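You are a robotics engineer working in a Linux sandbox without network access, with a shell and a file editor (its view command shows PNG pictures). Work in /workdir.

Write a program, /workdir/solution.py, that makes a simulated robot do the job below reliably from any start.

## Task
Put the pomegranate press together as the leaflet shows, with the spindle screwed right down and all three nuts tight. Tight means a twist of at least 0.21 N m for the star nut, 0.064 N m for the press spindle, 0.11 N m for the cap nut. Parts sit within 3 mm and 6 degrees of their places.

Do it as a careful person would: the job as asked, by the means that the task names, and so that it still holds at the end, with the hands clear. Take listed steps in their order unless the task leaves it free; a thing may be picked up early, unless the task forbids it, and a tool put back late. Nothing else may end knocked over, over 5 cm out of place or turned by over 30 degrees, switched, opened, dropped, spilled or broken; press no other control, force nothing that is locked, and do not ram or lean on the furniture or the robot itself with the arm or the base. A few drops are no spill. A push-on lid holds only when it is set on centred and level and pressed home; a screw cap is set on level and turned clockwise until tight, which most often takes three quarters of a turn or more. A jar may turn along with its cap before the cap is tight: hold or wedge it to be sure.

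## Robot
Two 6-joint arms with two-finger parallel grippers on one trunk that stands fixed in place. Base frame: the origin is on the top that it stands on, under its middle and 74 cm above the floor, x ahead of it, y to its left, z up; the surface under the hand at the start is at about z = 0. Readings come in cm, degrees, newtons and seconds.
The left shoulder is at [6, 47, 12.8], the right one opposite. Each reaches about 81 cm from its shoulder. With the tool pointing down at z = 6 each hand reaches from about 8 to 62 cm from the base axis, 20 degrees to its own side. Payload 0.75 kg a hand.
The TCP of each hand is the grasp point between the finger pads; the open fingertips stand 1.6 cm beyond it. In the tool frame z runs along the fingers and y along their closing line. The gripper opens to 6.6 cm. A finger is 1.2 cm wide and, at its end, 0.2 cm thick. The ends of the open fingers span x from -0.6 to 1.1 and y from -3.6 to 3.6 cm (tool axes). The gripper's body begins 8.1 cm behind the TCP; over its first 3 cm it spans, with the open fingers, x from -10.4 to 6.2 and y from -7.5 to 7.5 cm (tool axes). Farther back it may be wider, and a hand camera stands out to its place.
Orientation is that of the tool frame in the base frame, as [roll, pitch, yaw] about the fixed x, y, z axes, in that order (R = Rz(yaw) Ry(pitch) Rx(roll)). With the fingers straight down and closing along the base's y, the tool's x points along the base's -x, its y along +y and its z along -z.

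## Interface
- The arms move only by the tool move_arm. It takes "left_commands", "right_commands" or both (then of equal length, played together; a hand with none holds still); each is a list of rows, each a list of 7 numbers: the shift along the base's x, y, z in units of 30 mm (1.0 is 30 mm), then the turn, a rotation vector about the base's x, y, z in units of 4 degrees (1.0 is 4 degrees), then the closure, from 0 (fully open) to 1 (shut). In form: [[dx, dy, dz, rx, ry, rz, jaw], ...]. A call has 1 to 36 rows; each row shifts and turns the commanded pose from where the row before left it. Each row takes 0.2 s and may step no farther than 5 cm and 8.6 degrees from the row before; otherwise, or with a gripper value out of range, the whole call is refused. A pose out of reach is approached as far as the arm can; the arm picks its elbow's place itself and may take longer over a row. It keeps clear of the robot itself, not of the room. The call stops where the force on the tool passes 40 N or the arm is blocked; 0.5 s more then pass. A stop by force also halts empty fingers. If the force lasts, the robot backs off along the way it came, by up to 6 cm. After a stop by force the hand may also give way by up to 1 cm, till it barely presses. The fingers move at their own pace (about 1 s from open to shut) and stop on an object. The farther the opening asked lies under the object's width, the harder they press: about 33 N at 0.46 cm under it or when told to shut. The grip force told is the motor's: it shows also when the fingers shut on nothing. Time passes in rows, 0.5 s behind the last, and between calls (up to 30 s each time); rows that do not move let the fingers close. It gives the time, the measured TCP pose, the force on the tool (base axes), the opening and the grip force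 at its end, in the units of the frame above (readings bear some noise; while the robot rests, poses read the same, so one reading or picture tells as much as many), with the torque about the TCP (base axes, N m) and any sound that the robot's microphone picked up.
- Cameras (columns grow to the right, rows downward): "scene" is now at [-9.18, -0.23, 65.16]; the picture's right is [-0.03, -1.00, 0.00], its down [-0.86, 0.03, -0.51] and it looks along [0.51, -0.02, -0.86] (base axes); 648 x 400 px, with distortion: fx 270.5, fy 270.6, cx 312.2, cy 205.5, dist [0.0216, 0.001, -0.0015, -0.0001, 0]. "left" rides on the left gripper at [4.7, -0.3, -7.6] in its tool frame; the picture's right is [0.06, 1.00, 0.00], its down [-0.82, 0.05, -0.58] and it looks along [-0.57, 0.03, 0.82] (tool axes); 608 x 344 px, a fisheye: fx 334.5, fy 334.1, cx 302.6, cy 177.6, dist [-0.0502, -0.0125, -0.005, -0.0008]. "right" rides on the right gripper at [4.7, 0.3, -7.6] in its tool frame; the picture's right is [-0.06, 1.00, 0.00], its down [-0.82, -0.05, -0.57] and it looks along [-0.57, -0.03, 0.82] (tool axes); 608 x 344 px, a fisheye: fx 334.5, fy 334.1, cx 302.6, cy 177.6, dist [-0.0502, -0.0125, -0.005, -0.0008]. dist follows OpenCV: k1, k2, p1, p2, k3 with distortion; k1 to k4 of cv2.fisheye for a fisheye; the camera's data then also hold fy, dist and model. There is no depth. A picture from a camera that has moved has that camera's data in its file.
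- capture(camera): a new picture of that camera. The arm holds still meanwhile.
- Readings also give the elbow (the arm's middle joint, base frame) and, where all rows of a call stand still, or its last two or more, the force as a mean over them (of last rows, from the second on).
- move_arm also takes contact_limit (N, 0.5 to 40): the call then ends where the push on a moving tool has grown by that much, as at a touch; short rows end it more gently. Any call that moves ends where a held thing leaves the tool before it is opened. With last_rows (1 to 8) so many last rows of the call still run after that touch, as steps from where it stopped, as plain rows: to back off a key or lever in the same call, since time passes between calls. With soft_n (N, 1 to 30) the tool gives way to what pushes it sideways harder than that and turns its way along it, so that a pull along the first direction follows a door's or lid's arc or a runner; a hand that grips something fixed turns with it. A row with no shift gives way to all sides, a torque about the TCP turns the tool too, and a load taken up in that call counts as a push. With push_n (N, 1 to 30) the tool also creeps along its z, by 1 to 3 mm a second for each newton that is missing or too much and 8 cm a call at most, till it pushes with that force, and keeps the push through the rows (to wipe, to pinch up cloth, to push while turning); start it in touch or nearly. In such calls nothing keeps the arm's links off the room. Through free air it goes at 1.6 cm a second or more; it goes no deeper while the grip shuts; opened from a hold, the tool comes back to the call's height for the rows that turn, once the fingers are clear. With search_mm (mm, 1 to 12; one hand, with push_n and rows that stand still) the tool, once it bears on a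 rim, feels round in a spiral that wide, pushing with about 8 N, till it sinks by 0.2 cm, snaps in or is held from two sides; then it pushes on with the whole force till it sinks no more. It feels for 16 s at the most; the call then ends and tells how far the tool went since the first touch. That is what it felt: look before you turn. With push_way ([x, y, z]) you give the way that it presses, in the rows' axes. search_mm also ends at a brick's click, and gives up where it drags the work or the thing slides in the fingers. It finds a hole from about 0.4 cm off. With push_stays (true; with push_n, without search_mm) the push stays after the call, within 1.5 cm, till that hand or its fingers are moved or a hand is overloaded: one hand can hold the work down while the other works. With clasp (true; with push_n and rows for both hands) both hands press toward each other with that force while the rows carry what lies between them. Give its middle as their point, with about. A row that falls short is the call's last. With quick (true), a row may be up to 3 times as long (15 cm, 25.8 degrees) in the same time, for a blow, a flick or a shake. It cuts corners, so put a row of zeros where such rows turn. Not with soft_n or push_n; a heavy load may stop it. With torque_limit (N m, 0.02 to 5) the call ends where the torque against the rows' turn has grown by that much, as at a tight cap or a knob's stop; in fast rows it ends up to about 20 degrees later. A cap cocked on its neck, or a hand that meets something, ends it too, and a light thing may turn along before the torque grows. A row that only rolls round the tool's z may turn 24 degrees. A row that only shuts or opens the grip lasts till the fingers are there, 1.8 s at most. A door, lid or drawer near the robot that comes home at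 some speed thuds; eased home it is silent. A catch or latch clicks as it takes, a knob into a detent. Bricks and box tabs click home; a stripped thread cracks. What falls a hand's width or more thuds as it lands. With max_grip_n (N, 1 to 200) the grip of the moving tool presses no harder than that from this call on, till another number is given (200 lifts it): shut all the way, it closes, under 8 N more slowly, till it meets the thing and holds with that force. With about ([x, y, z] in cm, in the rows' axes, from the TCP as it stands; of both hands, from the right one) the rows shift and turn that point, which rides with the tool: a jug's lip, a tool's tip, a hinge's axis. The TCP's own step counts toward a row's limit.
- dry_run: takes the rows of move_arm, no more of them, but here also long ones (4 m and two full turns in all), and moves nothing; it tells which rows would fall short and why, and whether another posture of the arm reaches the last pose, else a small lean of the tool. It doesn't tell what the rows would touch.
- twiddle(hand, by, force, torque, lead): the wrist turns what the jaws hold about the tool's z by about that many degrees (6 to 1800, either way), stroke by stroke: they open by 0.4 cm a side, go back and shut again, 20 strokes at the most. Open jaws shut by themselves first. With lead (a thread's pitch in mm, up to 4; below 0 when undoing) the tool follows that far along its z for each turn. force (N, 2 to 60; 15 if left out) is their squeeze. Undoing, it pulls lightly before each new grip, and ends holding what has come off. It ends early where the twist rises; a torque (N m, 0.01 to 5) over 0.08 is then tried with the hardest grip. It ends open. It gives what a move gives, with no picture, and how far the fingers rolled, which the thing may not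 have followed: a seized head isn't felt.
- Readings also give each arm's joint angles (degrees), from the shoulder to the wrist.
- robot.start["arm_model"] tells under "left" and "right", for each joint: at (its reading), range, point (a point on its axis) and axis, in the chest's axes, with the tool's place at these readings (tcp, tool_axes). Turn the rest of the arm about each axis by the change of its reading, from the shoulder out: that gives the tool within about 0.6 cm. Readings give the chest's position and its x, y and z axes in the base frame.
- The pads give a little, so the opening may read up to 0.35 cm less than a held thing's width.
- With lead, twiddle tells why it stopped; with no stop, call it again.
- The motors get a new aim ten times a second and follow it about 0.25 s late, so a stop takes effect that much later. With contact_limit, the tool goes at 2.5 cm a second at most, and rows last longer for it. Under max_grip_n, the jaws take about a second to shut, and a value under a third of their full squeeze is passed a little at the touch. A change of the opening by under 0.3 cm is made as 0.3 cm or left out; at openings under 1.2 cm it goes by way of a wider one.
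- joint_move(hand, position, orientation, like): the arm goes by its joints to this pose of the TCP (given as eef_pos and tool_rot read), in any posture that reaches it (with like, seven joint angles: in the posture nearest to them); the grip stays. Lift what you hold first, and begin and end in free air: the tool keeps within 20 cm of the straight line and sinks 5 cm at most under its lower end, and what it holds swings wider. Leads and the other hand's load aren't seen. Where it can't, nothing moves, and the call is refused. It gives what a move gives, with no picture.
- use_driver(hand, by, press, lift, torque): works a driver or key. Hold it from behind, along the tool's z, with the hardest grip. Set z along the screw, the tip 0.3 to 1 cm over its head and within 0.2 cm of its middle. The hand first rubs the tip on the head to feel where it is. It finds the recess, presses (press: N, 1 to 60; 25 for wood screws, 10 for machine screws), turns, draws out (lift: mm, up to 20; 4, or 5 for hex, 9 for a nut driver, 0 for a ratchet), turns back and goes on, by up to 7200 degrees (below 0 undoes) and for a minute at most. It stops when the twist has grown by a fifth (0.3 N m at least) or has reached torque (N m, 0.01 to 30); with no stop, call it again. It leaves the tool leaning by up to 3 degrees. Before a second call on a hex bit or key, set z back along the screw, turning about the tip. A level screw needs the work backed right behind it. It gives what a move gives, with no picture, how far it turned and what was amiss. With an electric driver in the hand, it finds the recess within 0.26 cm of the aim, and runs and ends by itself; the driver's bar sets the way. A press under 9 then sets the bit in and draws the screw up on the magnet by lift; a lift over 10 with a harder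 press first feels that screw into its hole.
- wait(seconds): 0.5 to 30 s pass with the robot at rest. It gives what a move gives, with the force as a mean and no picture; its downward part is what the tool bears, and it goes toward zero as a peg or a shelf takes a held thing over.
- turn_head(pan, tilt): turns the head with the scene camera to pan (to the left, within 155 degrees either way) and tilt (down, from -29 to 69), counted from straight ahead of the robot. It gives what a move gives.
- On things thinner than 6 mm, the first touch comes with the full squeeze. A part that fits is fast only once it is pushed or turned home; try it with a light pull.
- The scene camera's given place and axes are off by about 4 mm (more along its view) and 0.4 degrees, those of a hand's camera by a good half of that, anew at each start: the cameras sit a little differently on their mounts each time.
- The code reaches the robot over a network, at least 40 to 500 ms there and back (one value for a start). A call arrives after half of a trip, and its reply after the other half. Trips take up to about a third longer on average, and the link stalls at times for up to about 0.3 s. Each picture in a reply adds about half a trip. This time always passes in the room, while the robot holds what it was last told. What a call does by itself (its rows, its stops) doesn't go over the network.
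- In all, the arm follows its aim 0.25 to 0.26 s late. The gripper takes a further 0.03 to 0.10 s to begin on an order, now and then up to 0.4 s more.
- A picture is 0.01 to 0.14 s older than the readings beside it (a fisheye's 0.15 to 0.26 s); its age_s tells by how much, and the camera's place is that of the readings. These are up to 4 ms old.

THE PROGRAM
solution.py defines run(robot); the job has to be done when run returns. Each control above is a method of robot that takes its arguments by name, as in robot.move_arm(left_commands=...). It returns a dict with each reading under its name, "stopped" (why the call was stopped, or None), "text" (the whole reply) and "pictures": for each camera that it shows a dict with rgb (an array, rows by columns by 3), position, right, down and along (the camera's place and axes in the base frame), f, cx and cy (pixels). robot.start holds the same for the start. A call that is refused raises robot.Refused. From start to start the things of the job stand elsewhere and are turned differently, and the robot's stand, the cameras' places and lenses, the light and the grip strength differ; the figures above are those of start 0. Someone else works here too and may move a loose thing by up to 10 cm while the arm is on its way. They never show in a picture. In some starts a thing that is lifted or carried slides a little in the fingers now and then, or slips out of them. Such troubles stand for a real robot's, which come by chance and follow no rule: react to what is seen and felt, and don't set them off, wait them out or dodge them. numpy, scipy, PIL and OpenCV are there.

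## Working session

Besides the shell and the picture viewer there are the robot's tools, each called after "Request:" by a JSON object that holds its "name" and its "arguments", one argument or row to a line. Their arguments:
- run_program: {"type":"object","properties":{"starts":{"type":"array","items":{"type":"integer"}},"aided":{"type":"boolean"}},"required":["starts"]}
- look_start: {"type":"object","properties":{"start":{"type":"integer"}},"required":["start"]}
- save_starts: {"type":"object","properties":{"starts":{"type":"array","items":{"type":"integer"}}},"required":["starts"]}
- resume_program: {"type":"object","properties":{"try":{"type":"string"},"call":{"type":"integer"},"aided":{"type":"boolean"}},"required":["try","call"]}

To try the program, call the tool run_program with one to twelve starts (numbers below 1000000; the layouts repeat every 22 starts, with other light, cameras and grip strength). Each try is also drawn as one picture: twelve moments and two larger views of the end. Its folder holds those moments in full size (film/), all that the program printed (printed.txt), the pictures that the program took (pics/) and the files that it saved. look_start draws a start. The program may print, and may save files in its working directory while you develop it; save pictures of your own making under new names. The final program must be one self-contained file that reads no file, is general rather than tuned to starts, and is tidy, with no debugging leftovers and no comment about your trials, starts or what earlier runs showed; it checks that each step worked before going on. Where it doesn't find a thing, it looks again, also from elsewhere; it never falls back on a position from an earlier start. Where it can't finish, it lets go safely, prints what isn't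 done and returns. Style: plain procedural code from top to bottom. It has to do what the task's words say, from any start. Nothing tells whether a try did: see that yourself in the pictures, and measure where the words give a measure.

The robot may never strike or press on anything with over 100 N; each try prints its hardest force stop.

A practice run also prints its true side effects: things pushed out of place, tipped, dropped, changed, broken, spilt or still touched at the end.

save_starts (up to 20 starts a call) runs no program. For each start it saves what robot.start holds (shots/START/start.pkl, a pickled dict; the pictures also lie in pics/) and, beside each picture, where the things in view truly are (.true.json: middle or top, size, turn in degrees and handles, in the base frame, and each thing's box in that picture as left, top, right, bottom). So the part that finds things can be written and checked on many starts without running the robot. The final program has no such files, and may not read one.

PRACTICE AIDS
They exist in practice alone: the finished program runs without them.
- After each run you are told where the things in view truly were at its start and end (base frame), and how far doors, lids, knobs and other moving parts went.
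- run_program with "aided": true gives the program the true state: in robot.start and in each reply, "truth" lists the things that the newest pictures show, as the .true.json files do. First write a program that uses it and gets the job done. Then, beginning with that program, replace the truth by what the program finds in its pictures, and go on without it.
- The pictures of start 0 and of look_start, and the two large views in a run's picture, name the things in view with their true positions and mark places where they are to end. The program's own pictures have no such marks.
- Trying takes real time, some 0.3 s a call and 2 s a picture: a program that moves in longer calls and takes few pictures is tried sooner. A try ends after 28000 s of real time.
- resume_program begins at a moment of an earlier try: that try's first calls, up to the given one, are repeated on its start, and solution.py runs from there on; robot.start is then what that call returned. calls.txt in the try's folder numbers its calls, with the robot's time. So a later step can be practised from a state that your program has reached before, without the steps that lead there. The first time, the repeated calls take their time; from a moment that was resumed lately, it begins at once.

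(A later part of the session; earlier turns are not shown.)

```bash
cd /workdir && cat src/j_take.py && cat src/h_look.py
```

```text
from i_find import *
# ---------------------------------------------------------------- how each part is held and where it goes


def part(width, pinch, grips, seats, entry, turn=15, force=200, opening=2.0, leans=(0, 10, 20, 30, 40, -10, -20),
         lift=1.5, slack=0.0):
    """width: across the fingers; pinch: the point between the pads that does the gripping; grips: (x, y, z, azimuth) on
    the part; seats: its places on the base; entry: the height at which it meets its guide; turn: its symmetry;
    slack: how far over its seat it is let go."""
    return Record(width=width, pinch=np.array(pinch, float), grips=grips, seats=seats, entry=entry, turn=turn,
                  force=force, opening=min(width + opening, FULL_GAP), leans=leans, lift=lift, slack=slack)


def on_rods(z):
    return [(x, 0, z) for x in RODS]


BESIDE_EARS = [(*xy, 1.2, bearing(xy) + side) for xy in circle(4.56, 12)[[1, 5, 7, 11]] for side in (-90, 90)]
SLANTS = (45, 55, 35, 65, 25, -45, -55, -35, -65)
PARTS = {
    "cup": part(4.72, (0.3, 0, 0.5), [(0, 0, 2.9, 0)], [(*CUP_RING, 1.4)], 1.7, force=12),
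    "catcher": part(5.42, (0.3, 0, 0.7), [(0, 0, 1.9, 0)], [(*CUP_RING, 3.65)], 5.4, force=12),
    "pan": part(0.24, (0.4, 0, 1.05), BESIDE_EARS, [(0, 0, 6.2)], ROD_TOP, turn=360, leans=(0, 10, -10, 20)),
    "disc": part(5.44, (0.4, 0, 1.25), [(0, 0, 0.65, 0)], [(0, 0, 6.62)], 7.5, force=20, leans=(0, 8, -8)),
    "basket": part(0.23, (0.3, 0, 0.5), [(0, 2.95, 4.6, 0), (0, -2.95, 4.6, 0)], [(0, 0, 6.62)], 7.85),
    "plunger": part(1.6, (0.3, 0, 0.5), [(0, 0, 5.0, 0)], [(0, 0, 7.82)], 12.15, force=20),
    "tube": part(1.6, (0.3, 0, 0.5), [(0, 0, 5.2, 0), (0, 0, 7.5, 0)], on_rods(6.62), ROD_TOP, lift=3.5),
    "bar": part(3.18, (0.3, 0, 0.7), [(x, 0, 1.3, 0) for x in (0, -3, 3)], [(0, 0, 15.72)], ROD_TOP, turn=180),
    "washer": part(1.6, (0.45, 0, 1.3), [(0, 0, 0.1, 0)], on_rods(17.5), ROD_TOP, opening=1.2, slack=0.6),
    "star": part(3.0, (0.2, 0, 0.9), [(0, 0, 1.15, 90)], on_rods(17.7), ROD_TOP, turn=60, force=20, opening=1.6,
                 leans=(0, 10, -10, 20), slack=0.9),
    "spindle": part(2.6, (0.3, 0, 0.9), [(0, 0, 5.0, 0)], [(0, 0, 13.8)], 17.5, opening=1.4, leans=SLANTS, lift=3.5,
                    slack=1.5),
    "grip": part(5.6, (0.3, 0, 1.25), [(0, 0, 0.65, 0)], [(0, 0, 19.8)], 22.0, turn=30, force=20, leans=(0, 8, -8)),
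    "cap": part(2.2, (0.3, 0, 1.15), [(0, 0, 0.85, 0)], [(0, 0, 21.0)], 22.0, leans=(0, 10, -10), slack=0.65),
    "loose washer": part(1.6, (0.45, 0, 1.3), [(0, 0, 0.55, 0)], on_rods(17.5), ROD_TOP, opening=1.2, leans=(0,), slack=0.6),
    "lying tube": part(1.6, (0.3, 0, 1.15), [(0, 0, 5.2, 0)], on_rods(6.62), ROD_TOP, leans=SLANTS, lift=2.5),
}
BY_THE_SHAFT = part(1.13, (0.4, 0, 1.15), [(0, 0, z, 0) for z in (2.6, 1.9, 1.2)], [], 0, opening=1.0, lift=2.5)


def set_goal(thing):
    """Chooses how the part is to be held and where it goes, by how it stands now."""
    thing.lying = tilt_of(world(thing)) > 45 or thing.kind == "spindle"
    state = "lying " if thing.lying else "" if thing.racked else "loose "
    thing.spec = PARTS.get(state + thing.kind, PARTS[thing.kind])
    thing.seat = thing.spec.seats[thing.number]
    thing.depth = thing.spec.entry - thing.seat[2]
    thing.hover = thing.depth + (2.8 if is_keyed(thing) else 1.8)


# ---------------------------------------------------------------- taking parts up


def grasp_pose(spec, grip, lean):
    """The tool's pose in the part's axes."""
    return tool_pose(grip[:3], grip[3], lean) @ pose(-spec.pinch)


def ease(arm, room, poses, floor=0.0):
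    """How comfortable a set of tool poses is: below zero if one of them is blocked or out of reach."""
    if poses[0][2, 2] > -0.3 or apply(poses[0], room.hand[:, :3])[:, 2].min() < floor + 0.22:
        return -9.0
    angles = [motor_angles(arm, T) for T in poses]
    if not all(within_limits(q, 1.5) for q in angles):
        return -9.0
    slack = min(np.minimum(q - JOINT_LOW, JOINT_HIGH - q).min() for q in angles)
    gap = min(clearance(room, T) for T in poses)
    return gap + 0.1 if gap < 0.3 else min(gap, 1.5) + min(slack, 15) / 15 + 0.5 - max(abs(q[3]) for q in angles) / 180


def best_of(choices):
    return max(choices, key=lambda choice: choice[0], default=(-9, None))


def room_for(job, arm, thing, spec):
    """The surroundings of the open hand at a part. The fingers may reach into the pan once that is on the base."""
    pan = job.things["pan"]
    return surroundings(job, arm, [thing] + [pan] * pan.done, spec.opening, load=False)


def pick_choices(job, arm, thing, spec, grasp, place):
    """The tool's poses that take the part from this place with this grasp. Those that have failed count less."""
    room, floor = room_for(job, arm, thing, spec), min(apply(place, thing.shape.corners)[:, 2].min(), 0)
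    choices = []
    for turn in range(0, 360, spec.turn):
        T = place @ spin(turn) @ grasp
        failures = sum(norm(as_six(inv(T) @ failed) / (3, 3, 3, 25, 25, 40)) < 1 for failed in thing.failed)
        choices.append((ease(arm, room, [T, raised(T, 3), raised(T, 6)], floor) * 0.5 ** failures, T))
    return choices


def seat_choices(job, arm, thing, grasp):
    """The tool's poses that have the part on its seat with this grasp."""
    room = room_for(job, arm, thing, thing.spec)
    heights = np.linspace(1, thing.hover, 4)
    turns = range(0, 360, thing.spec.turn if is_keyed(thing) else 15)
    poses = [thing.holder.T @ pose(thing.seat) @ spin(turn) @ grasp for turn in turns]
    return [(ease(arm, room, [raised(T, h) for h in heights]), T) for T in poses]


def choose_grasp(job, arm, thing, place):
    """The tool's pose that takes the part from this place so that it can be put on its seat."""
    spec, choices = thing.spec, []
    for rank, lean in enumerate(spec.leans):
        for order, grip in enumerate(spec.grips):
            grasp = grasp_pose(spec, grip, lean)
            score, T = best_of(pick_choices(job, arm, thing, spec, grasp, place))
            if score > 0:
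                score = min(score, best_of(seat_choices(job, arm, thing, grasp))[0])
                choices.append((score * 0.9 ** rank * 0.99 ** order, T))
        if best_of(choices)[0] > 3 * 0.9 ** (rank + 1):
            break
    return best_of(choices)


def neighbours(job, thing):
    centre = world(thing)[:3, 3]
    return [other for other in job.things.values() if other is not thing and other.seen
            and norm(world(other)[:3, 3] - centre) < 25]


def measure_loose(job, arm, thing, radius, turns=(0,)):
    """Fits a loose part to a new picture; it counts as lost if it isn't there."""
    view, others = hand_view(job, arm), neighbours(job, thing)
    match, T = match_on_table(view, thing, thing.T, others, radius, turns)
    colour = colour_match(view, thing.kind, T, others, job.edge)
    print('  look', round(match, 2), round(colour, 2), (T - thing.T)[:3, 3], round(wrap(yaw_of(T) - yaw_of(thing.T))))  #DBG
    if match < (LOOKS[thing.kind].sure if radius > 1 else 0.12) or match * colour < 0.03:
        raise lose_sight(thing)
    thing.T, thing.measured = T, True


def look_closely(job, arm, thing, T):
    """Measures the part from a pose like the one that is to take it."""
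    set_gap(job, arm, FULL_GAP)
    if is_lying_spindle(thing):
        return measure_spindle(job, arm, thing)
    size = np.ptp(apply(thing.T, thing.shape.corners), axis=0).max()
    bring_camera(job, arm, middle_of(thing.shape, thing.T), 13 + 0.5 * size, T @ nod(max(0, 125 - tilt_of(T @ arm.mount))))
    if tilt_of(thing.T) > 20:
        turns = (-10, -5, 0, 5, 10, 173, 180, 187)
    else:
        turns = (0,) if thing.kind in ROUND else ANY_TURN.get(thing.kind, (-10, -5, 0, 5, 10))
    measure_loose(job, arm, thing, 2.8, turns)


def take(job, arm, thing, spec, T):
    """Looks at the part, grips it with the tool at about this pose, and lifts it."""
    grasp = inv(thing.T) @ T
    look_closely(job, arm, thing, T)
    score, T = best_of([(score - 0.02 * norm(rotvec(other @ inv(T))), other)
                        for score, other in pick_choices(job, arm, thing, spec, grasp, thing.T) if score > -0.1])
    if T is None:
        raise Trouble(f"the {thing.name} can't be taken that way")
    thing.failed.append(T)
    grasp, before = inv(thing.T) @ T, thing.T
    set_gap(job, arm, spec.opening)
    top = apply(thing.T, thing.shape.corners)[:, 2].max()
    above = raised(T, max(top + 2.6 - T[2, 3], 2))
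    approach(job, arm, above)
    settle(job, arm, above, tolerance=0.2)
    measure_loose(job, arm, thing, 0.8)
    T = raised(thing.T @ grasp, (before - thing.T)[2, 3] / 2)
    slide(job, arm, T, 0.5)
    settle(job, arm, T, spec.pinch, 0.12)
    measure_loose(job, arm, thing, 0.4)
    print('  at grasp', (inv(hand_pose(arm)) @ thing.T - inv(grasp))[:3, 3], miss(arm, T))  #DBG
    if norm(miss(arm, T, spec.pinch)[:3]) > 0.6:
        raise Trouble(f"the hand does not get to the {thing.name}")
    if spec is PARTS["loose washer"]:
        slide(job, arm, raised(T, -0.55), 0.15, free=False)
    lift = thing.spec.entry + 1 - thing.T[2, 3] if is_over_seat(thing) and thing.T[2, 3] > 1 else spec.lift
    pinch(job, arm, thing, spec, grasp)
    thing.failed.pop()
    thing.not_at.clear()
    rise(job, arm, max(lift, spec.lift))


def close_on(job, arm, thing, spec, force):
    """Shuts the fingers, and makes sure that they have the part between them."""
    set_gap(job, arm, 0, force)
    if not max(spec.width - 0.37, 0.1) < arm.gap < spec.width + 0.35:
        set_gap(job, arm, spec.opening)
        raise Trouble(f"the fingers did not close on the {thing.name}")


def pinch(job, arm, thing, spec, grasp):
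    """Takes hold of the part, which draws it into the middle between the fingers."""
    held = inv(hand_pose(arm)) @ world(thing)
    held[1, 3] -= apply(held @ grasp, spec.pinch)[1]
    close_on(job, arm, thing, spec, spec.force)
    print('  gap', arm.gap, job.reply[arm.side + '_finger_force'])  #DBG
    hold = frame(pose(spec.pinch) @ nod(bearing(held[[2, 0], 2])), parent=arm.hand)
    thing.T, thing.parent, thing.racked, thing.measured = inv(hold.T) @ held, hold, False, False
    arm.load, arm.load_gap, thing.held_match = thing, arm.gap, 1.0
from g_move import *
from scipy.optimize import least_squares
# ---------------------------------------------------------------- measuring with the hand cameras

FINGER_OUTLINE = np.array([(-3.3, 0.88, -7.2), (-0.1, 0, 1.66), (0.9, 0, 1.7), (0.85, 0.25, 1.62), (1.76, 2.15, -2.85),
                           (2.54, 2.0, -4.29), (2.54, 2.6, -4.29), (3.2, 3.0, -5.6), (2.0, 5.0, -8.1), (0, 3, -9.5)])


def finger_shape(sign):
    shape = new_shape()
    for a, b, count in (((1.0, -0.009, 1.699), (-0.133, -0.02, 1.686), 6), ((-0.133, -0.02, 1.686), (-2.572, 0.661, -5), 24),
                        ((0.881, 0.323, 1.5), (1.682, 2.027, -2.5), 20), ((2.559, 1.6, -4.332), (2.559, 2.2, -4.332), 4)):
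        add_line(shape, np.multiply(a, (1, sign, 1)), np.multiply(b, (1, sign, 1)), count)
    return shape


def finger_mask(lens, mount, gap):
    mask = np.zeros(lens.size[::-1], np.uint8)
    outline = np.linspace(FINGER_OUTLINE, np.roll(FINGER_OUTLINE, -1, 0), 8, endpoint=False, axis=1).reshape(-1, 3)
    for sign in (-1, 1):
        pixels = project(lens, apply(inv(mount), (outline + (0, gap / 2, 0)) * (1, sign, 1)))
        cv2.fillPoly(mask, [np.round(pixels * 8).astype(np.int32)], 1, shift=3)
    return cv2.dilate(mask, np.ones((5, 5), np.uint8)).astype(np.float32)


def hand_view(job, arm):
    picture = job.robot.capture(camera=arm.side)["pictures"][arm.side]
    arm.q = inverse(arm.side, camera_pose(picture) @ inv(arm.told_mount), np.inf)
    arm.hand.T = hand_pose(arm)
    view = make_view(picture, frame(arm.hand.T @ arm.mount))
    view.mask = finger_mask(view.lens, arm.mount, arm.gap)
    return view


def looking_at(arm, point, distance, azimuth, lean=0.0, bank=0.0):
    """The tool pose that shows the point between the fingers."""
    T = tool_pose((0, 0, 0), azimuth, lean) @ pose(R=rot((bank, 0, 0)))
    return shifted(T, point - apply(T @ arm.mount, (0, 0, distance)))


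def bring_camera(job, arm, point, distance, like):
    """Travels to a free pose, turned much like the given one, from which the hand's camera shows the point."""
    room, across = surroundings(job, arm), unit(np.cross(point - SHOULDER[arm.side], UP))
    changes = itertools.product((0, -30, 30, -70, 70, -120, 120, 180), (0, 12, -12, 25, -25, 40), (0, 3, 7, 12))
    for turn, lean, farther in sorted(changes, key=lambda change: np.abs(change) @ (0.1, 0.25, 0.7)):
        T = pose(R=rot(across * lean)) @ spin(turn) @ like
        T = shifted(T, point - apply(T @ arm.mount, (0, -1.5, distance + farther)))
        if within_limits(motor_angles(arm, T), 2) and tilt_of(T @ arm.mount) > 115 and clearance(room, T, 2) > 2 and plan(arm, room, T):
            return travel(job, arm, T)
    raise Trouble("the camera can't be brought over a place")


def calibrate_mount(job, arm):
    """Finds where the camera really sits from the edges of the fingers at several openings."""
    camera = frame(arm.told_mount, (0.17, 0.17, 0.3, 0.17, 0.17, 0.17))
    sights = []
    for gap in (3.0, 4.8, FULL_GAP):
        set_gap(job, arm, gap)
        relax(job, arm)
        view = make_view(job.robot.capture(camera=arm.side)["pictures"][arm.side], camera)
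        sights.append((view, [frame(pose((0, sign * arm.gap / 2, 0)), shape=finger_shape(sign)) for sign in (-1, 1)], []))
    fit(sights, (25, 14, 8, 4, 2))
    arm.mount = camera.T


def shift_scores(view, edges, reach):
    """For each shift of the edges in the picture, how well they then lie on edges that run the same way."""
    if not hasattr(view, "slopes"):
        clear = 1 if view.mask is None else 1 - view.mask[..., None]
        soft = 10 * view.light ** (0.5 / GAMMA)
        view.slopes = [cv2.Sobel(soft, -1, dx, 1 - dx) / 8 * clear for dx in (1, 0)]
    gx, gy = (cv2.copyMakeBorder(g, *[reach] * 4, cv2.BORDER_CONSTANT) for g in view.slopes)
    some = slice(None, None, len(edges.index) // 130 + 1)
    scores = []
    for (x, y), (a, b) in zip(np.round(edges.pixels[some]).astype(int), edges.normals[some]):
        X, Y = (g[y:y + 2 * reach + 1, x:x + 2 * reach + 1] for g in (gx, gy))
        strength = np.maximum(norm(X * a + Y * b) - norm(X * b - Y * a), 0)
        scores.append(strength / (strength + 6))
    return cv2.GaussianBlur(np.mean(scores, 0), (0, 0), 1.2)


def search(view, body, bodies, solids, radius, turns=(0,)):
    """Moves the frame that carries the bodies to where their edges match best, and refines it. Gives the match."""
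    start, camera = body.T, world(view.camera)
    guesses = []
    for turn in turns:
        body.T = start @ spin(turn)
        found = [visible_edges(view, other, bodies + solids) for other in bodies]
        edges = Record(**{key: np.concatenate([getattr(e, key) for e in found]) for key in ("index", "pixels", "normals")})
        if len(edges.index) < 10:
            continue
        middle = np.vstack([apply(world(e.body), e.points) for e in found]).mean(0)
        reach = int(min(radius * view.lens.f[0] / norm(middle - camera[:3, 3]), 60)) + 2
        scores = shift_scores(view, edges, reach)
        rows, columns = np.nonzero(scores == cv2.dilate(scores, np.ones((5, 5))))
        for k in np.argsort(-scores[rows, columns])[:3]:
            ray = camera[:3, :3] @ pixel_rays(view.lens, pixels_of(view, middle) + (columns[k] - reach, rows[k] - reach))[0]
            sight = middle - camera[:3, 3]
            shift = ray * (sight[2] / ray[2] if unit(sight)[2] < -0.5 else norm(sight)) - sight
            above = np.eye(4) if body.parent is None else world(body.parent)
            guesses.append((scores[rows[k], columns[k]], inv(above) @ shifted(world(body), shift)))
    guesses.sort(key=lambda guess: -guess[0])
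    best = 0.0, start, None
    for score, T in guesses[:4]:
        if score > 0.7 * guesses[0][0]:
            body.T = T
            fit([(view, bodies, solids)], (6, 3, 2))
            best = max(best, (agreement(view, bodies, solids), body.T, body.covariance), key=lambda found: found[0])
    _, body.T, body.covariance = best
    return best[0]


def solve_errors(arm, mark, sightings):
    """Joint offsets and gains, and the mark's place, that explain all sightings of it. Gives each one's misfit."""
    first = mark.T

    def misfits(x):
        arm.errors, mark.T = x[:12], first @ flat(x[12], x[13], 0, x[14])
        return np.array([weight @ as_six(inv(true_pose(arm, q) @ seen) @ mark.T) for q, seen, weight in sightings])

    spread = np.r_[0.7, 0.7, 0.7, 2, 2.5, 4, np.full(6, 0.8), 1, 1, 3]
    x = least_squares(lambda x: np.r_[misfits(x).ravel(), x / spread], np.zeros(15), loss="soft_l1", f_scale=1.5).x
    return norm(misfits(x))


def calibrate_arm(job, arm, mark, count):
    """Looks at a thing from well spread postures to learn how the tool's true pose differs from the read one."""
    set_gap(job, arm, FULL_GAP)
    room = surroundings(job, arm)
    large = mark.kind == "base"
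    centre = apply(mark.T, (0, -2, 4) if large else (0, 0, 1))
    toward = bearing(centre - SHOULDER[arm.side])
    poses = [looking_at(arm, centre, distance, toward + azimuth, lean, bank) for distance in ((26, 32) if large else (21, 26))
             for azimuth in range(-120, 121, 30) for lean in (-10, 10, 30, 45) for bank in (-12, 12)]
    poses = [(motor_angles(arm, T), T) for T in poses]
    poses = [(q, T) for q, T in poses if within_limits(q, 4) and abs(q[3]) < 50 and clearance(room, T, 3) > 4]
    sightings, visited = [], [arm.q]
    for _ in range(2 * count):
        if not poses or len(sightings) >= count:
            break
        spread = [min(norm((q - v) * (2, 2, 1, 2, 1, 0.5)) for v in visited) for q, _ in poses]
        q, T = poses.pop(int(np.argmax(spread)))
        try:
            travel(job, arm, T)
        except Trouble:
            continue
        visited.append(q)
        view = hand_view(job, arm)
        mark.T = flat(*mark.T[:2, 3], 0, yaw_of(mark.T))
        seen = frame(mark.T, (2, 2, 1, 3, 3, 6), shape=mark.shape)
        carried = [frame(thing.T, parent=seen, shape=thing.shape) for thing in job.things.values() if thing.parent is mark]
        first = len(sightings) < 2
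        if search(view, seen, [seen] + carried, [], 4.5 if first else 2, range(-12, 13, 4) if first else (-2, 2)) > 0.3:
            doubt = 2 * seen.covariance + np.diag(np.square([0.1, 0.1, 0.1, 0.25, 0.25, 0.35]))
            sightings.append((arm.q, inv(arm.hand.T) @ seen.T, np.linalg.cholesky(np.linalg.inv(doubt)).T))
            misfits = solve_errors(arm, mark, sightings)
    if len(sightings) < 3 or np.median(misfits) > 5:
        raise Trouble(f"the {mark.kind} was not seen well enough to calibrate the {arm.side} arm")
    arm.calibrated = True
    print('  calibrated', arm.side, misfits, arm.errors)  #DBG
```

```bash
cd /workdir && cat src/i_find.py
```

```text
from h_look import *
from scipy.ndimage import binary_fill_holes, maximum_filter
# ---------------------------------------------------------------- finding things on the table

CELL = 0.3
TABLE = np.stack(np.meshgrid(np.arange(-4, 74, CELL), np.arange(-75, 52, CELL), [0.0], indexing="ij"), -1)[:, :, 0]


def look(colour, level, turns=(0,), rest=np.eye(4), least=0.19, sure=0.19, perch=0.0):
    """colour: (low, high) of brightness, redness and yellowness against the table's; level: the height of the outline;
    rest: how it lies; least: the score that counts as a find; sure: the match that bears it out from close by;
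    perch: the height of things that it may lie on."""
    return Record(low=np.array(colour[0]), high=np.array(colour[1]), level=level, turns=turns, rest=rest, least=least,
                  sure=sure, perch=perch)


RED = (-1.6, 0.3, -0.5), (0.3, 1.4, -0.1)
STEEL = (-1.2, -0.25, -0.35), (0.7, -0.08, -0.12)
PALE = (-0.5, -0.25, -0.35), (0.7, -0.06, -0.08)
SHINY = (-1.2, -0.25, -0.4), (1.0, -0.05, -0.08)
WHITE = (0.12, -0.25, -0.35), (0.9, -0.08, -0.12)
DARK = (-1.8, -0.25, -0.4), (-0.45, -0.04, -0.08)
BROWN = (-1.3, 0.06, -0.08), (-0.45, 0.25, 0.15)
SHADED = (-1.1, -0.08, -0.12), (-0.4, 0.05, 0.1)
GOLD = (-1.2, -0.05, 0.22), (0.7, 0.4, 2.0)
WOOD = (-0.5, -0.04, -0.06), (0.4, 0.05, 0.12)
ALL_ROUND = range(0, 360, 15)
LYING_SPINDLE = pose((0, 0, 1.3)) @ nod(90) @ pose((0, 0, -5))
LOOKS = {
    "base": look(RED, 1.3, ALL_ROUND),
    "leaflet": look(PALE, 0, (-4, 4), least=0.1),
    "rack": look(BROWN, 0.8, ALL_ROUND),
    "bar": look(RED, 1.3, range(0, 180, 10), sure=0.28),
    "pan": look(STEEL, 0.8, ALL_ROUND),
    "grip": look(RED, 1.0),
    "basket": look(SHADED, 5.5),
    "disc": look(WHITE, 1.0, sure=0.28),
    "plunger": look(DARK, 0.45),
    "catcher": look(STEEL, 2.0, sure=0.23),
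    "cup": look(PALE, 4.0, sure=0.23),
    "star": look(DARK, 1.2, sure=0.23),
    "cap": look(GOLD, 0.9, sure=0.23),
    "spindle": look(SHINY, 1.3, rest=LYING_SPINDLE, least=0.12),
    "washer": look(GOLD, 0.2, sure=0.23, perch=1.5),
    "tube": look(SHINY, 0.8, range(0, 180, 15), pose((0, 0, 0.8)) @ nod(90) @ pose((0, 0, -4.55))),
}
LARGE = ("base", "leaflet", "rack", "bar", "pan")
ANY_TURN = {"star": (-20, 0, 20), "grip": range(-40, 41, 10), "spindle": (-30, 0, 30)}


def tints(view):
    """Brightness, redness and yellowness of each pixel, as logarithms and against those of the wooden table."""
    if not hasattr(view, "tints"):
        r, g, b = np.moveaxis(np.log(view.light) / GAMMA, -1, 0)
        raw = np.stack([g, r - g, g - b], -1)
        pixels = pixels_of(view, TABLE[::3, ::3])
        some = sample(raw, pixels[in_picture(view.lens, pixels)])
        wood = some[np.all(np.abs(some - (4.9, 0.23, 0.35)) < (0.7, 0.11, 0.14), axis=1)]
        wood = wood[wood[:, 0] > np.median(wood[:, 0]) - 0.25] if len(wood) else np.array([(4.9, 0.23, 0.35)])
        view.tints = (raw - np.median(wood, 0)).astype(np.float32)
        for _ in range(2):
            bare = likeness(view, *WOOD)[::4, ::4, None]
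            drift = cv2.GaussianBlur(view.tints[::4, ::4] * bare, (0, 0), 6) / (cv2.GaussianBlur(bare, (0, 0), 6)[..., None] + 0.05)
            view.tints -= cv2.resize(drift, tuple(view.lens.size))
    return view.tints


def likeness(view, low, high):
    """From 0 to 1, how well each pixel lies within these tints."""
    beyond = np.maximum(np.maximum(low - tints(view), tints(view) - high), 0) / (0.12, 0.04, 0.05)
    return np.exp(-0.5 * (beyond ** 2).sum(-1)).astype(np.float32)


def shows(view, pixels):
    return in_picture(view.lens, pixels, 0) & (True if view.mask is None else sample(view.mask, pixels) < 0.5)


def from_above(view, image, level):
    """An image of this view as seen from above at one height."""
    pixels = pixels_of(view, TABLE + UP * level)
    return sample(image, pixels) * shows(view, pixels)


def on_floor(view, pixels):
    """The points of the table's plane that these pixels show."""
    camera = world(view.camera)
    rays = pixel_rays(view.lens, pixels) @ camera[:3, :3].T
    return (camera[:3, 3] + rays * camera[2, 3] / np.maximum(-rays[:, 2:], 0.01)).reshape(pixels.shape[:-1] + (3,))


def table_edge(view):
    """Where the wooden table ends on the right."""
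    wood = from_above(view, likeness(view, *WOOD), 0)[(TABLE[:, 0, 0] > 26) & (TABLE[:, 0, 0] < 66)]
    return float(TABLE[0, np.argmax(wood.mean(0) > 0.4), 1])


def wall_foot(view, edge):
    """How far ahead the table and the counter beside it meet the wall."""
    ground = lattice((65, 80), (edge - 14, edge + 20), (0, 0), 0.25).reshape(-1, 61, 3)
    strip = cv2.GaussianBlur(sample(tints(view), pixels_of(view, ground)), (0, 0), 2)
    change = np.abs(np.gradient(strip[..., 1:], axis=1)).sum(-1)
    return float(ground[0, np.argmax(np.minimum(change, 0.025).mean(0)), 0])


def middle_of(shape, T):
    corners = apply(T, shape.corners)
    return (corners.max(0) + corners.min(0)) / 2


def outline_filter(shape, T):
    """Weights that reward a colour within the shape's outline from above and punish it just outside."""
    half = int(norm(apply(T, shape.corners)[:, :2]).max() / CELL) + 6
    x, y = np.mgrid[-half:half + 1, -half:half + 1] * CELL
    eye, back = UP * 900, inv(T)
    rays = (np.stack([x, y, 0 * x], -1).reshape(-1, 3) - eye) @ T[:3, :3]
    inside = binary_fill_holes(first_hit(shape, apply(back, eye), rays).reshape(x.shape) < 9)
    around = maximum_filter(inside, 9) & ~maximum_filter(inside, 3)
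    return (inside / inside.sum() - 0.8 * around / around.sum()).astype(np.float32)


def coloured_places(job, view, kind, hidden):
    """Poses at which the view has a patch with the colour and the outline of this kind of thing, the best first."""
    spec = LOOKS[kind]
    like, open_ = likeness(view, spec.low, spec.high), 1 - hidden.astype(np.float32)
    guessed = cv2.GaussianBlur(like * open_, (0, 0), 2) / (cv2.GaussianBlur(open_, (0, 0), 2) + 0.05)
    image = from_above(view, np.where(hidden, guessed, like), spec.level)
    weights = outline_filter(SHAPES[kind], spec.rest)
    centre, size = ((len(weights) - 1) / 2,) * 2, weights.shape
    scores = np.array([cv2.filter2D(image, -1, cv2.warpAffine(weights, cv2.getRotationMatrix2D(centre, turn, 1), size),
                                    borderType=cv2.BORDER_CONSTANT) for turn in spec.turns])
    on_table = (TABLE[..., 1] > job.edge - 1) & (TABLE[..., 0] < job.wall - 3)
    peaks = np.argwhere((scores == maximum_filter(scores, (3, 11, 11), mode="wrap")) & (scores > 0.15) & on_table)
    peaks = sorted(map(tuple, peaks), key=lambda peak: -scores[peak])[:40]
    return [flat(*TABLE[i, j], spec.turns[k]) @ spec.rest for k, i, j in peaks]


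def match_on_table(view, thing, T, solids, radius, turns=(0,)):
    """Slides and turns a thing from the pose T till it fits the view. Gives the match and the pose."""
    turn = 0 if thing.kind in ROUND and tilt_of(T) < 20 else 10
    spot = frame(pose(middle_of(thing.shape, T)), (radius, radius, 0.1, 0.3, 0.3, turn))
    body = frame(inv(spot.T) @ T, parent=spot, shape=thing.shape)
    body.name = thing.name  #DBG
    return search(view, spot, [body], solids, radius, turns), world(body)


def silhouette(view, solids, pixels):
    """How far off the solids are met behind these pixels; inf where none is."""
    camera = world(view.camera)
    rays, depth = pixel_rays(view.lens, pixels) @ camera[:3, :3].T, np.full(len(pixels), np.inf)
    for solid in solids:
        back = inv(world(solid))
        depth = np.minimum(depth, first_hit(solid.shape, apply(back, camera[:3, 3]), rays @ back[:3, :3].T))
    return depth


def hidden_by(view, solids):
    """The pixels that show these solids."""
    pixels = np.stack(np.meshgrid(*(np.arange(0.5, size, 2) for size in view.lens.size)), -1)
    met = silhouette(view, solids, pixels.reshape(-1, 2)).reshape(pixels.shape[:2]) < np.inf
    return np.kron(met, np.ones((2, 2), bool))


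def robot_solids():
    return [frame(pose((x, y, 0)), shape=turned([(r + 1, 0), (r + 1, min(top, 20)), (0, min(top, 20))], []))
            for x, y, r, top in ROBOT_POSTS]


def colour_match(view, kind, T, solids, edge):
    """From 0 to 1, how well a thing at T has its own colour within its outline and bare table around it.

    A standing tube mirrors its surroundings and has no colour of its own."""
    if kind == "tube" and tilt_of(T) < 20:
        return 0.9
    corners = pixels_of(view, apply(T, SHAPES[kind].corners))
    low, high = corners.min(0), corners.max(0)
    step = max(0.7, np.sqrt(np.prod(high - low)) / 40)
    grid = np.stack(np.meshgrid(*(np.arange(a - 7 * step, b + 7 * step, step) for a, b in zip(low, high))), -1)
    own, others = (silhouette(view, bodies, grid.reshape(-1, 2)).reshape(grid.shape[:2])
                   for bodies in ([frame(T, shape=SHAPES[kind])], solids))
    inside, shown = binary_fill_holes(own < np.inf), shows(view, grid)
    around = maximum_filter(inside, 13) & ~maximum_filter(inside, 5) & shown & (others == np.inf)
    around &= on_floor(view, grid)[..., 1] > edge + 1
    seen = inside & shown & (others >= own)
    coloured = sample(likeness(view, LOOKS[kind].low, LOOKS[kind].high), grid)[seen].sum() / max(seen.sum(), 0.5 * inside.sum(), 1)
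    bare = (sample(likeness(view, *WOOD), grid)[around].sum() + 8) / (around.sum() + 10)
    return float(coloured * bare)


def is_loose(thing):
    return thing.parent is None


def height_under(T, shape, others):
    """The height of the other things at the middle of a shape at T."""
    x, y, _ = middle_of(shape, T)
    return max([top for other in others for px, py, radius, top in posts_of(other) if np.hypot(x - px, y - py) < radius] + [0])


def round_axis(radius, heights, angles=(0,)):
    """Places along an axis, across it and toward the eye."""
    return [(z, radius * np.sin(angle), radius * np.cos(angle)) for z in heights for angle in angles]


FLUTES = round_axis(1.3, np.linspace(-0.75, 0.7, 4), np.linspace(-0.75, 0.75, 6))
BESIDE_FLUTES = round_axis(1.3, (-1.35, 1.35), (-0.75, -0.55, 0.55, 0.75)) + round_axis(1.75, (-0.6, 0.5), (-1.57, 1.57))
SHAFT = round_axis(0.5, np.linspace(-4.65, -1.25, 9), (-0.4, 0.4))
BESIDE_SHAFT = round_axis(0.95, np.linspace(-4.5, -1.7, 4), (-1.57, 1.57)) + round_axis(0, (-5.5, -5.7, -5.9))
HEAD, BEYOND_HEAD = round_axis(0.25, (1.4, 1.9, 2.5, 2.9)), round_axis(0.3, (3.7, 4.1, 4.5))


def grain(view):
    """Each pixel's squared slopes in brightness (xx, xy, yy), and how much it looks like bright steel."""
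    if not hasattr(view, "grain"):
        gx, gy = (cv2.Sobel(np.log(view.rgb.mean(-1) + 20), -1, dx, 1 - dx) / 8 for dx in (1, 0))
        view.grain = np.dstack([cv2.GaussianBlur(np.dstack([gx * gx, gx * gy, gy * gy]), (0, 0), 1.3), likeness(view, *SHINY)])
    return view.grain


def spindle_scores(view, places):
    """How well the view shows a lying spindle with its collar at each x, y, z and heading.

    It mirrors the table, so its outline is faint; but its collar is fluted, and its thread ribbed and grey."""
    axis = np.c_[np.cos(np.radians(places[:, 3])), np.sin(np.radians(places[:, 3])), np.zeros(len(places))]
    across = unit(np.cross(axis, world(view.camera)[:3, 3] - places[:, :3]))

    def shown(probes, fluted=False):
        points = places[:, None, :3] + np.array(probes) @ np.stack([axis, across, np.cross(across, axis)], 1)
        pixels = pixels_of(view, points)
        dx, dy = np.moveaxis(unit(pixels_of(view, points + 0.05 * axis[:, None]) - pixels), -1, 0)
        xx, xy, yy, grey = np.moveaxis(sample(grain(view), pixels), -1, 0)
        along = np.maximum(xx * dx ** 2 + 2 * xy * dx * dy + yy * dy ** 2, 0)
        along, athwart = np.sqrt(along), np.sqrt(np.maximum(xx + yy - along, 0))
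        stripes = np.maximum(athwart - along if fluted else along - athwart / 2, 0) ** 2
        stripes, seen = stripes / (stripes + 0.0009), shows(view, pixels)
        return ((stripes if fluted else 0.6 * stripes + 0.4 * grey) * seen).sum(1) / np.maximum(seen.sum(1), 0.7 * len(probes))

    collar = shown(FLUTES, True) - 0.8 * shown(BESIDE_FLUTES, True)
    ends = shown(SHAFT) - 0.8 * shown(BESIDE_SHAFT) + 0.4 * (shown(HEAD) - shown(BEYOND_HEAD))
    return np.sqrt(np.maximum(collar, 0) * np.maximum(ends, 0))


def spot_spindle(job, view, spots):
    """The best score and pose for a spindle that lies with its collar near one of these spots, maybe on the rack."""
    rack = job.things["rack"]
    places = np.c_[spots, np.zeros(len(spots))][:, None] + np.outer(ALL_ROUND, (0, 0, 0, 1))
    near = np.array(list(itertools.product((-1, 0, 1), (-1, 0, 1), (0,), range(-32, 33, 16))))
    for step, keep in ((0.25, 12), (0.12, 4), (0.06, 1), (0, 1)):
        places = places.reshape(-1, 4)
        on_rack = np.all(np.abs(apply(inv(rack.T), places[:, :3])[:, :2] + (0.5, 0)) < (12.4, 3.4), axis=1) & rack.seen
        places[:, 2] = 1.3 + 0.78 * on_rack
        scores = np.concatenate([spindle_scores(view, some) for some in np.array_split(places, len(places) // 8000 + 1)])
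        places = places[np.argsort(-scores)[:keep], None] + near * step
    x, y, z, heading = places[0, 0]
    return float(scores.max()), flat(x, y, z - 1.3, heading) @ LYING_SPINDLE


def lying_spindle(job, view, thing, solids):
    """Looks for the lying spindle wherever the table right under the camera is in plain view."""
    spots, eye = TABLE[::2, ::2].reshape(-1, 3), world(view.camera)[:3, 3]
    keep = (spots[:, 1] > job.edge) & (norm(spots - eye) < min(38, 1.35 * eye[2]))
    for x, y, radius, *_ in ROBOT_POSTS + [(*place[:2], 1.5) for place in thing.not_at]:
        keep &= norm(spots[:, :2] - (x, y)) > radius + 1
    pixels = pixels_of(view, spots[keep, None] + np.c_[circle(1.6, 6), np.full(6, 1.7)])
    plain = shows(view, pixels) & (sample(hidden_by(view, solids + robot_solids()).astype(np.float32), pixels) < 0.5)
    return spot_spindle(job, view, spots[keep][plain.all(1)]) if plain.all(1).any() else (0.0, thing.T)


def sightings(job, view, thing, solids, hidden):
    """Where the view may show the thing, as (score, pose), the likeliest first."""
    spec, rack, found, poses = LOOKS[thing.kind], job.things["rack"], [], []
    if thing.kind == "spindle":
        score, T = lying_spindle(job, view, thing, [other for other in solids if other is not rack])
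        found += [(score / 3, T)] * (score > 0.46)
    else:
        poses = [(T, height_under(T, thing.shape, solids)) for T in coloured_places(job, view, thing.kind, hidden)]
        poses = [raised(T, height) for T, height in poses if height <= spec.perch][:7]
    racked = [rack.T @ pose(place) for place in RACK_PLACES.get(thing.kind, []) if rack.seen]
    poses += [T for T in racked if not height_under(T, thing.shape, [other for other in solids if other is not rack])]
    turns = (-5, 5) if len(spec.turns) > 1 else ANY_TURN.get(thing.kind, (0,))
    for T in poses:
        match, T = match_on_table(view, thing, T, solids, 9 if thing.kind == "leaflet" else 1.2, turns)
        if not any(norm((middle_of(thing.shape, T) - place)[:2]) < 1.2 for place in thing.not_at):
            home = rack if thing.kind in RACK_PLACES else job.things["base"]
            far = norm(T[:3, 3] - home.T[:3, 3]) / 65 * (home.seen and thing.kind not in LARGE)
            found.append((match * colour_match(view, thing.kind, T, solids, job.edge) / (1 + 2 * far ** 4), T))
    return sorted(found, key=lambda sighting: -sighting[0])


def stock_rack(job):
    """Puts the tubes and washers that have not left the rack on their places there."""
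    rack = job.things["rack"]
    for kind in ("tube", "washer"):
        for number, place in enumerate(RACK_PLACES[kind], 1):
            thing = job.things[f"{kind} {number}"]
            if thing.racked:
                thing.T, thing.seen = rack.T @ pose(place), rack.seen


def note_place(thing, T):
    """Takes over where a thing is seen, unless it still lies where it was measured from close by."""
    if not (thing.seen and thing.measured and norm((T - thing.T)[:2, 3]) < 2.5):
        thing.T, thing.seen, thing.measured = T, True, False


def assign(job, view, things):
    """Gives each of these things the sighting that suits all of them best, if there is one."""
    solids = [other for other in job.things.values() if other.seen and not any(other is thing for thing in things)]
    hidden = hidden_by(view, solids)
    seen = {thing.kind: sightings(job, view, thing, solids, hidden) for thing in things}
    places, options = [], {}
    for row, thing in enumerate(things):
        spec = LOOKS[thing.kind]
        for score, T in seen[thing.kind][::-1]:
            ray = unit(np.r_[middle_of(thing.shape, T)[:2], spec.level] - world(view.camera)[:3, 3])
            column = next((k for k, place in enumerate(places) if norm(place - ray) < 0.028), len(places))
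            places[column:column + 1] = [ray]
            if score > spec.least:
                options[row, column] = score * (1.5 if thing.seen and norm((T - thing.T)[:2, 3]) < 2 else 1), T
    job.scores = {things[r].name: round(s, 2) for (r, c), (s, _) in sorted(options.items(), key=lambda o: o[1][0])}  #DBG
    worth = np.zeros((len(things), len(places) + len(things)))
    for key, (score, _) in options.items():
        worth[key] = score
    for key in zip(*linear_sum_assignment(-worth)):
        if key in options:
            note_place(things[key[0]], options[key][1])


def map_clutter(job, view):
    """Posts over all that is neither bare table nor a known thing, as high as the head's view allows it to be."""
    known = [thing for thing in job.things.values() if thing.seen] + robot_solids()
    strange = (likeness(view, *WOOD) < 0.1) & ~maximum_filter(binary_fill_holes(hidden_by(view, known)), 9)
    strange = cv2.morphologyEx(strange.astype(np.float32), cv2.MORPH_OPEN, np.ones((3, 3)))
    ground = lattice((0, 70), (job.edge + 3, 58), (0, 0), 1.5)
    filled = np.array([sample(strange, pixels_of(view, ground + UP * z)) > 0.4 for z in range(27)])
    heights = np.cumprod(filled, axis=0).sum(0)
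    job.clutter = [(x, y, 1.1, top if top > 24 else min(top + 1, 9)) for (x, y, _), top in zip(ground, heights) if top]
    job.clutter += [(x, job.edge - 17, 6, 14) for x in range(14, 75, 6)]


def head_view(job, pan=0):
    command(job, "turn_head", pan=pan, tilt=56)
    picture = job.robot.capture(camera="scene")["pictures"]["scene"]
    return make_view(picture, frame(shifted(camera_pose(picture), job.head_shift)))


def follow_base(job, view, radius, turns):
    """Finds the base, with the parts on it, near its last place. Gives the match."""
    base = job.things["base"]
    base.prior, base.sigma = base.T, np.array([radius, radius, 0.1, 0.3, 0.3, 10])
    match = search(view, base, with_parts(job, base), [], radius, turns)
    base.T, base.sigma = flat(*base.T[:2, 3], 0, yaw_of(base.T)), np.zeros(6)
    return match


def survey(job, view):
    """Finds what is on the table in a picture of the head's camera."""
    solids, job.edge = [], table_edge(view)
    job.wall = wall_foot(view, job.edge) - 1
    for kind in LARGE:
        thing = job.things[kind]
        if kind == "base" and thing.seen:
            follow_base(job, view, 11, range(-24, 25, 6))
        elif is_loose(thing) and not (kind == "leaflet" and thing.seen):
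            for score, T in sightings(job, view, thing, solids, hidden_by(view, solids))[:1]:
                if score > LOOKS[kind].least:
                    note_place(thing, T)
        if is_loose(thing) and thing.seen:
            solids += with_parts(job, thing)
    stock_rack(job)
    assign(job, view, [thing for thing in job.things.values()
                       if is_loose(thing) and not thing.racked and thing.kind not in LARGE + ("spindle",)])
    map_clutter(job, view)


def lose_sight(thing):
    thing.not_at.append(middle_of(thing.shape, thing.T))
    thing.seen, thing.racked = False, thing.racked and len(thing.not_at) < 2
    return Trouble(f"the {thing.name} is not where it was seen")


def is_lying_spindle(thing):
    return thing.kind == "spindle" and thing.seen and tilt_of(thing.T) > 45


def measure_spindle(job, arm, thing):
    """Looks straight down on the lying spindle, and on the rack if that is beside it."""
    rack, middle = job.things["rack"], middle_of(thing.shape, thing.T)
    for distance in (16, 20):
        bring_camera(job, arm, middle, distance, tool_pose(middle, bearing(middle - SHOULDER[arm.side]), -30))
        view = hand_view(job, arm)
        if rack.seen and norm(middle - rack.T[:3, 3]) < 14:
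            match, T = match_on_table(view, rack, rack.T, [], 1.5, (-2, 2))
            print('  rack', round(match, 2), as_six(inv(rack.T) @ T))  #DBG
            rack.T = flat(*T[:2, 3], 0, yaw_of(T)) if match > 0.3 else rack.T
            stock_rack(job)
        score, T = spot_spindle(job, view, middle + lattice((-4, 4), (-4, 4), (0, 0), 0.5))
        print('  spindle', round(score, 2), middle_of(thing.shape, T), round(bearing(T[:3, 2])))  #DBG
        if score > 0.53:
            thing.T, thing.measured = T, True
            return
    raise lose_sight(thing)


def sweep(job, things, count):
    """Looks for things with the hands' cameras, first round the places where they are likeliest."""
    spots = [*lattice((6, 60), (job.edge + 8, 8), (0, 0), 14), *lattice((20, 60), (20, 34), (0, 0), 14)]
    spots += [thing.T[:3, 3] * (1, 1, 0) for thing in things if not thing.seen and thing.T[0, 3] < job.wall]
    for _ in range(count):
        lost = [thing for thing in things if not thing.seen]
        if not lost or not spots:
            break
        likeliest = lost[0].T[:3, 3] if lost[0].T[0, 3] < job.wall else job.things["rack"].T[:3, 3] + (3, 8, 0)
        spot = spots.pop(int(np.argmin(norm(np.array(spots) - likeliest))))
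        arm, other = (job.arms[side] for side in ("left", "right")[::1 if spot[1] > 12 else -1])
        try:
            park(job, other)
            set_gap(job, arm, FULL_GAP)
            bring_camera(job, arm, spot, 27, tool_pose(spot, bearing(spot - SHOULDER[arm.side]), -15))
            assign(job, hand_view(job, arm), lost)
            print('  sweep', [thing.name for thing in lost], job.scores)  #DBG
            for thing in filter(is_lying_spindle, lost):
                measure_spindle(job, arm, thing)
        except Trouble:
            continue
```

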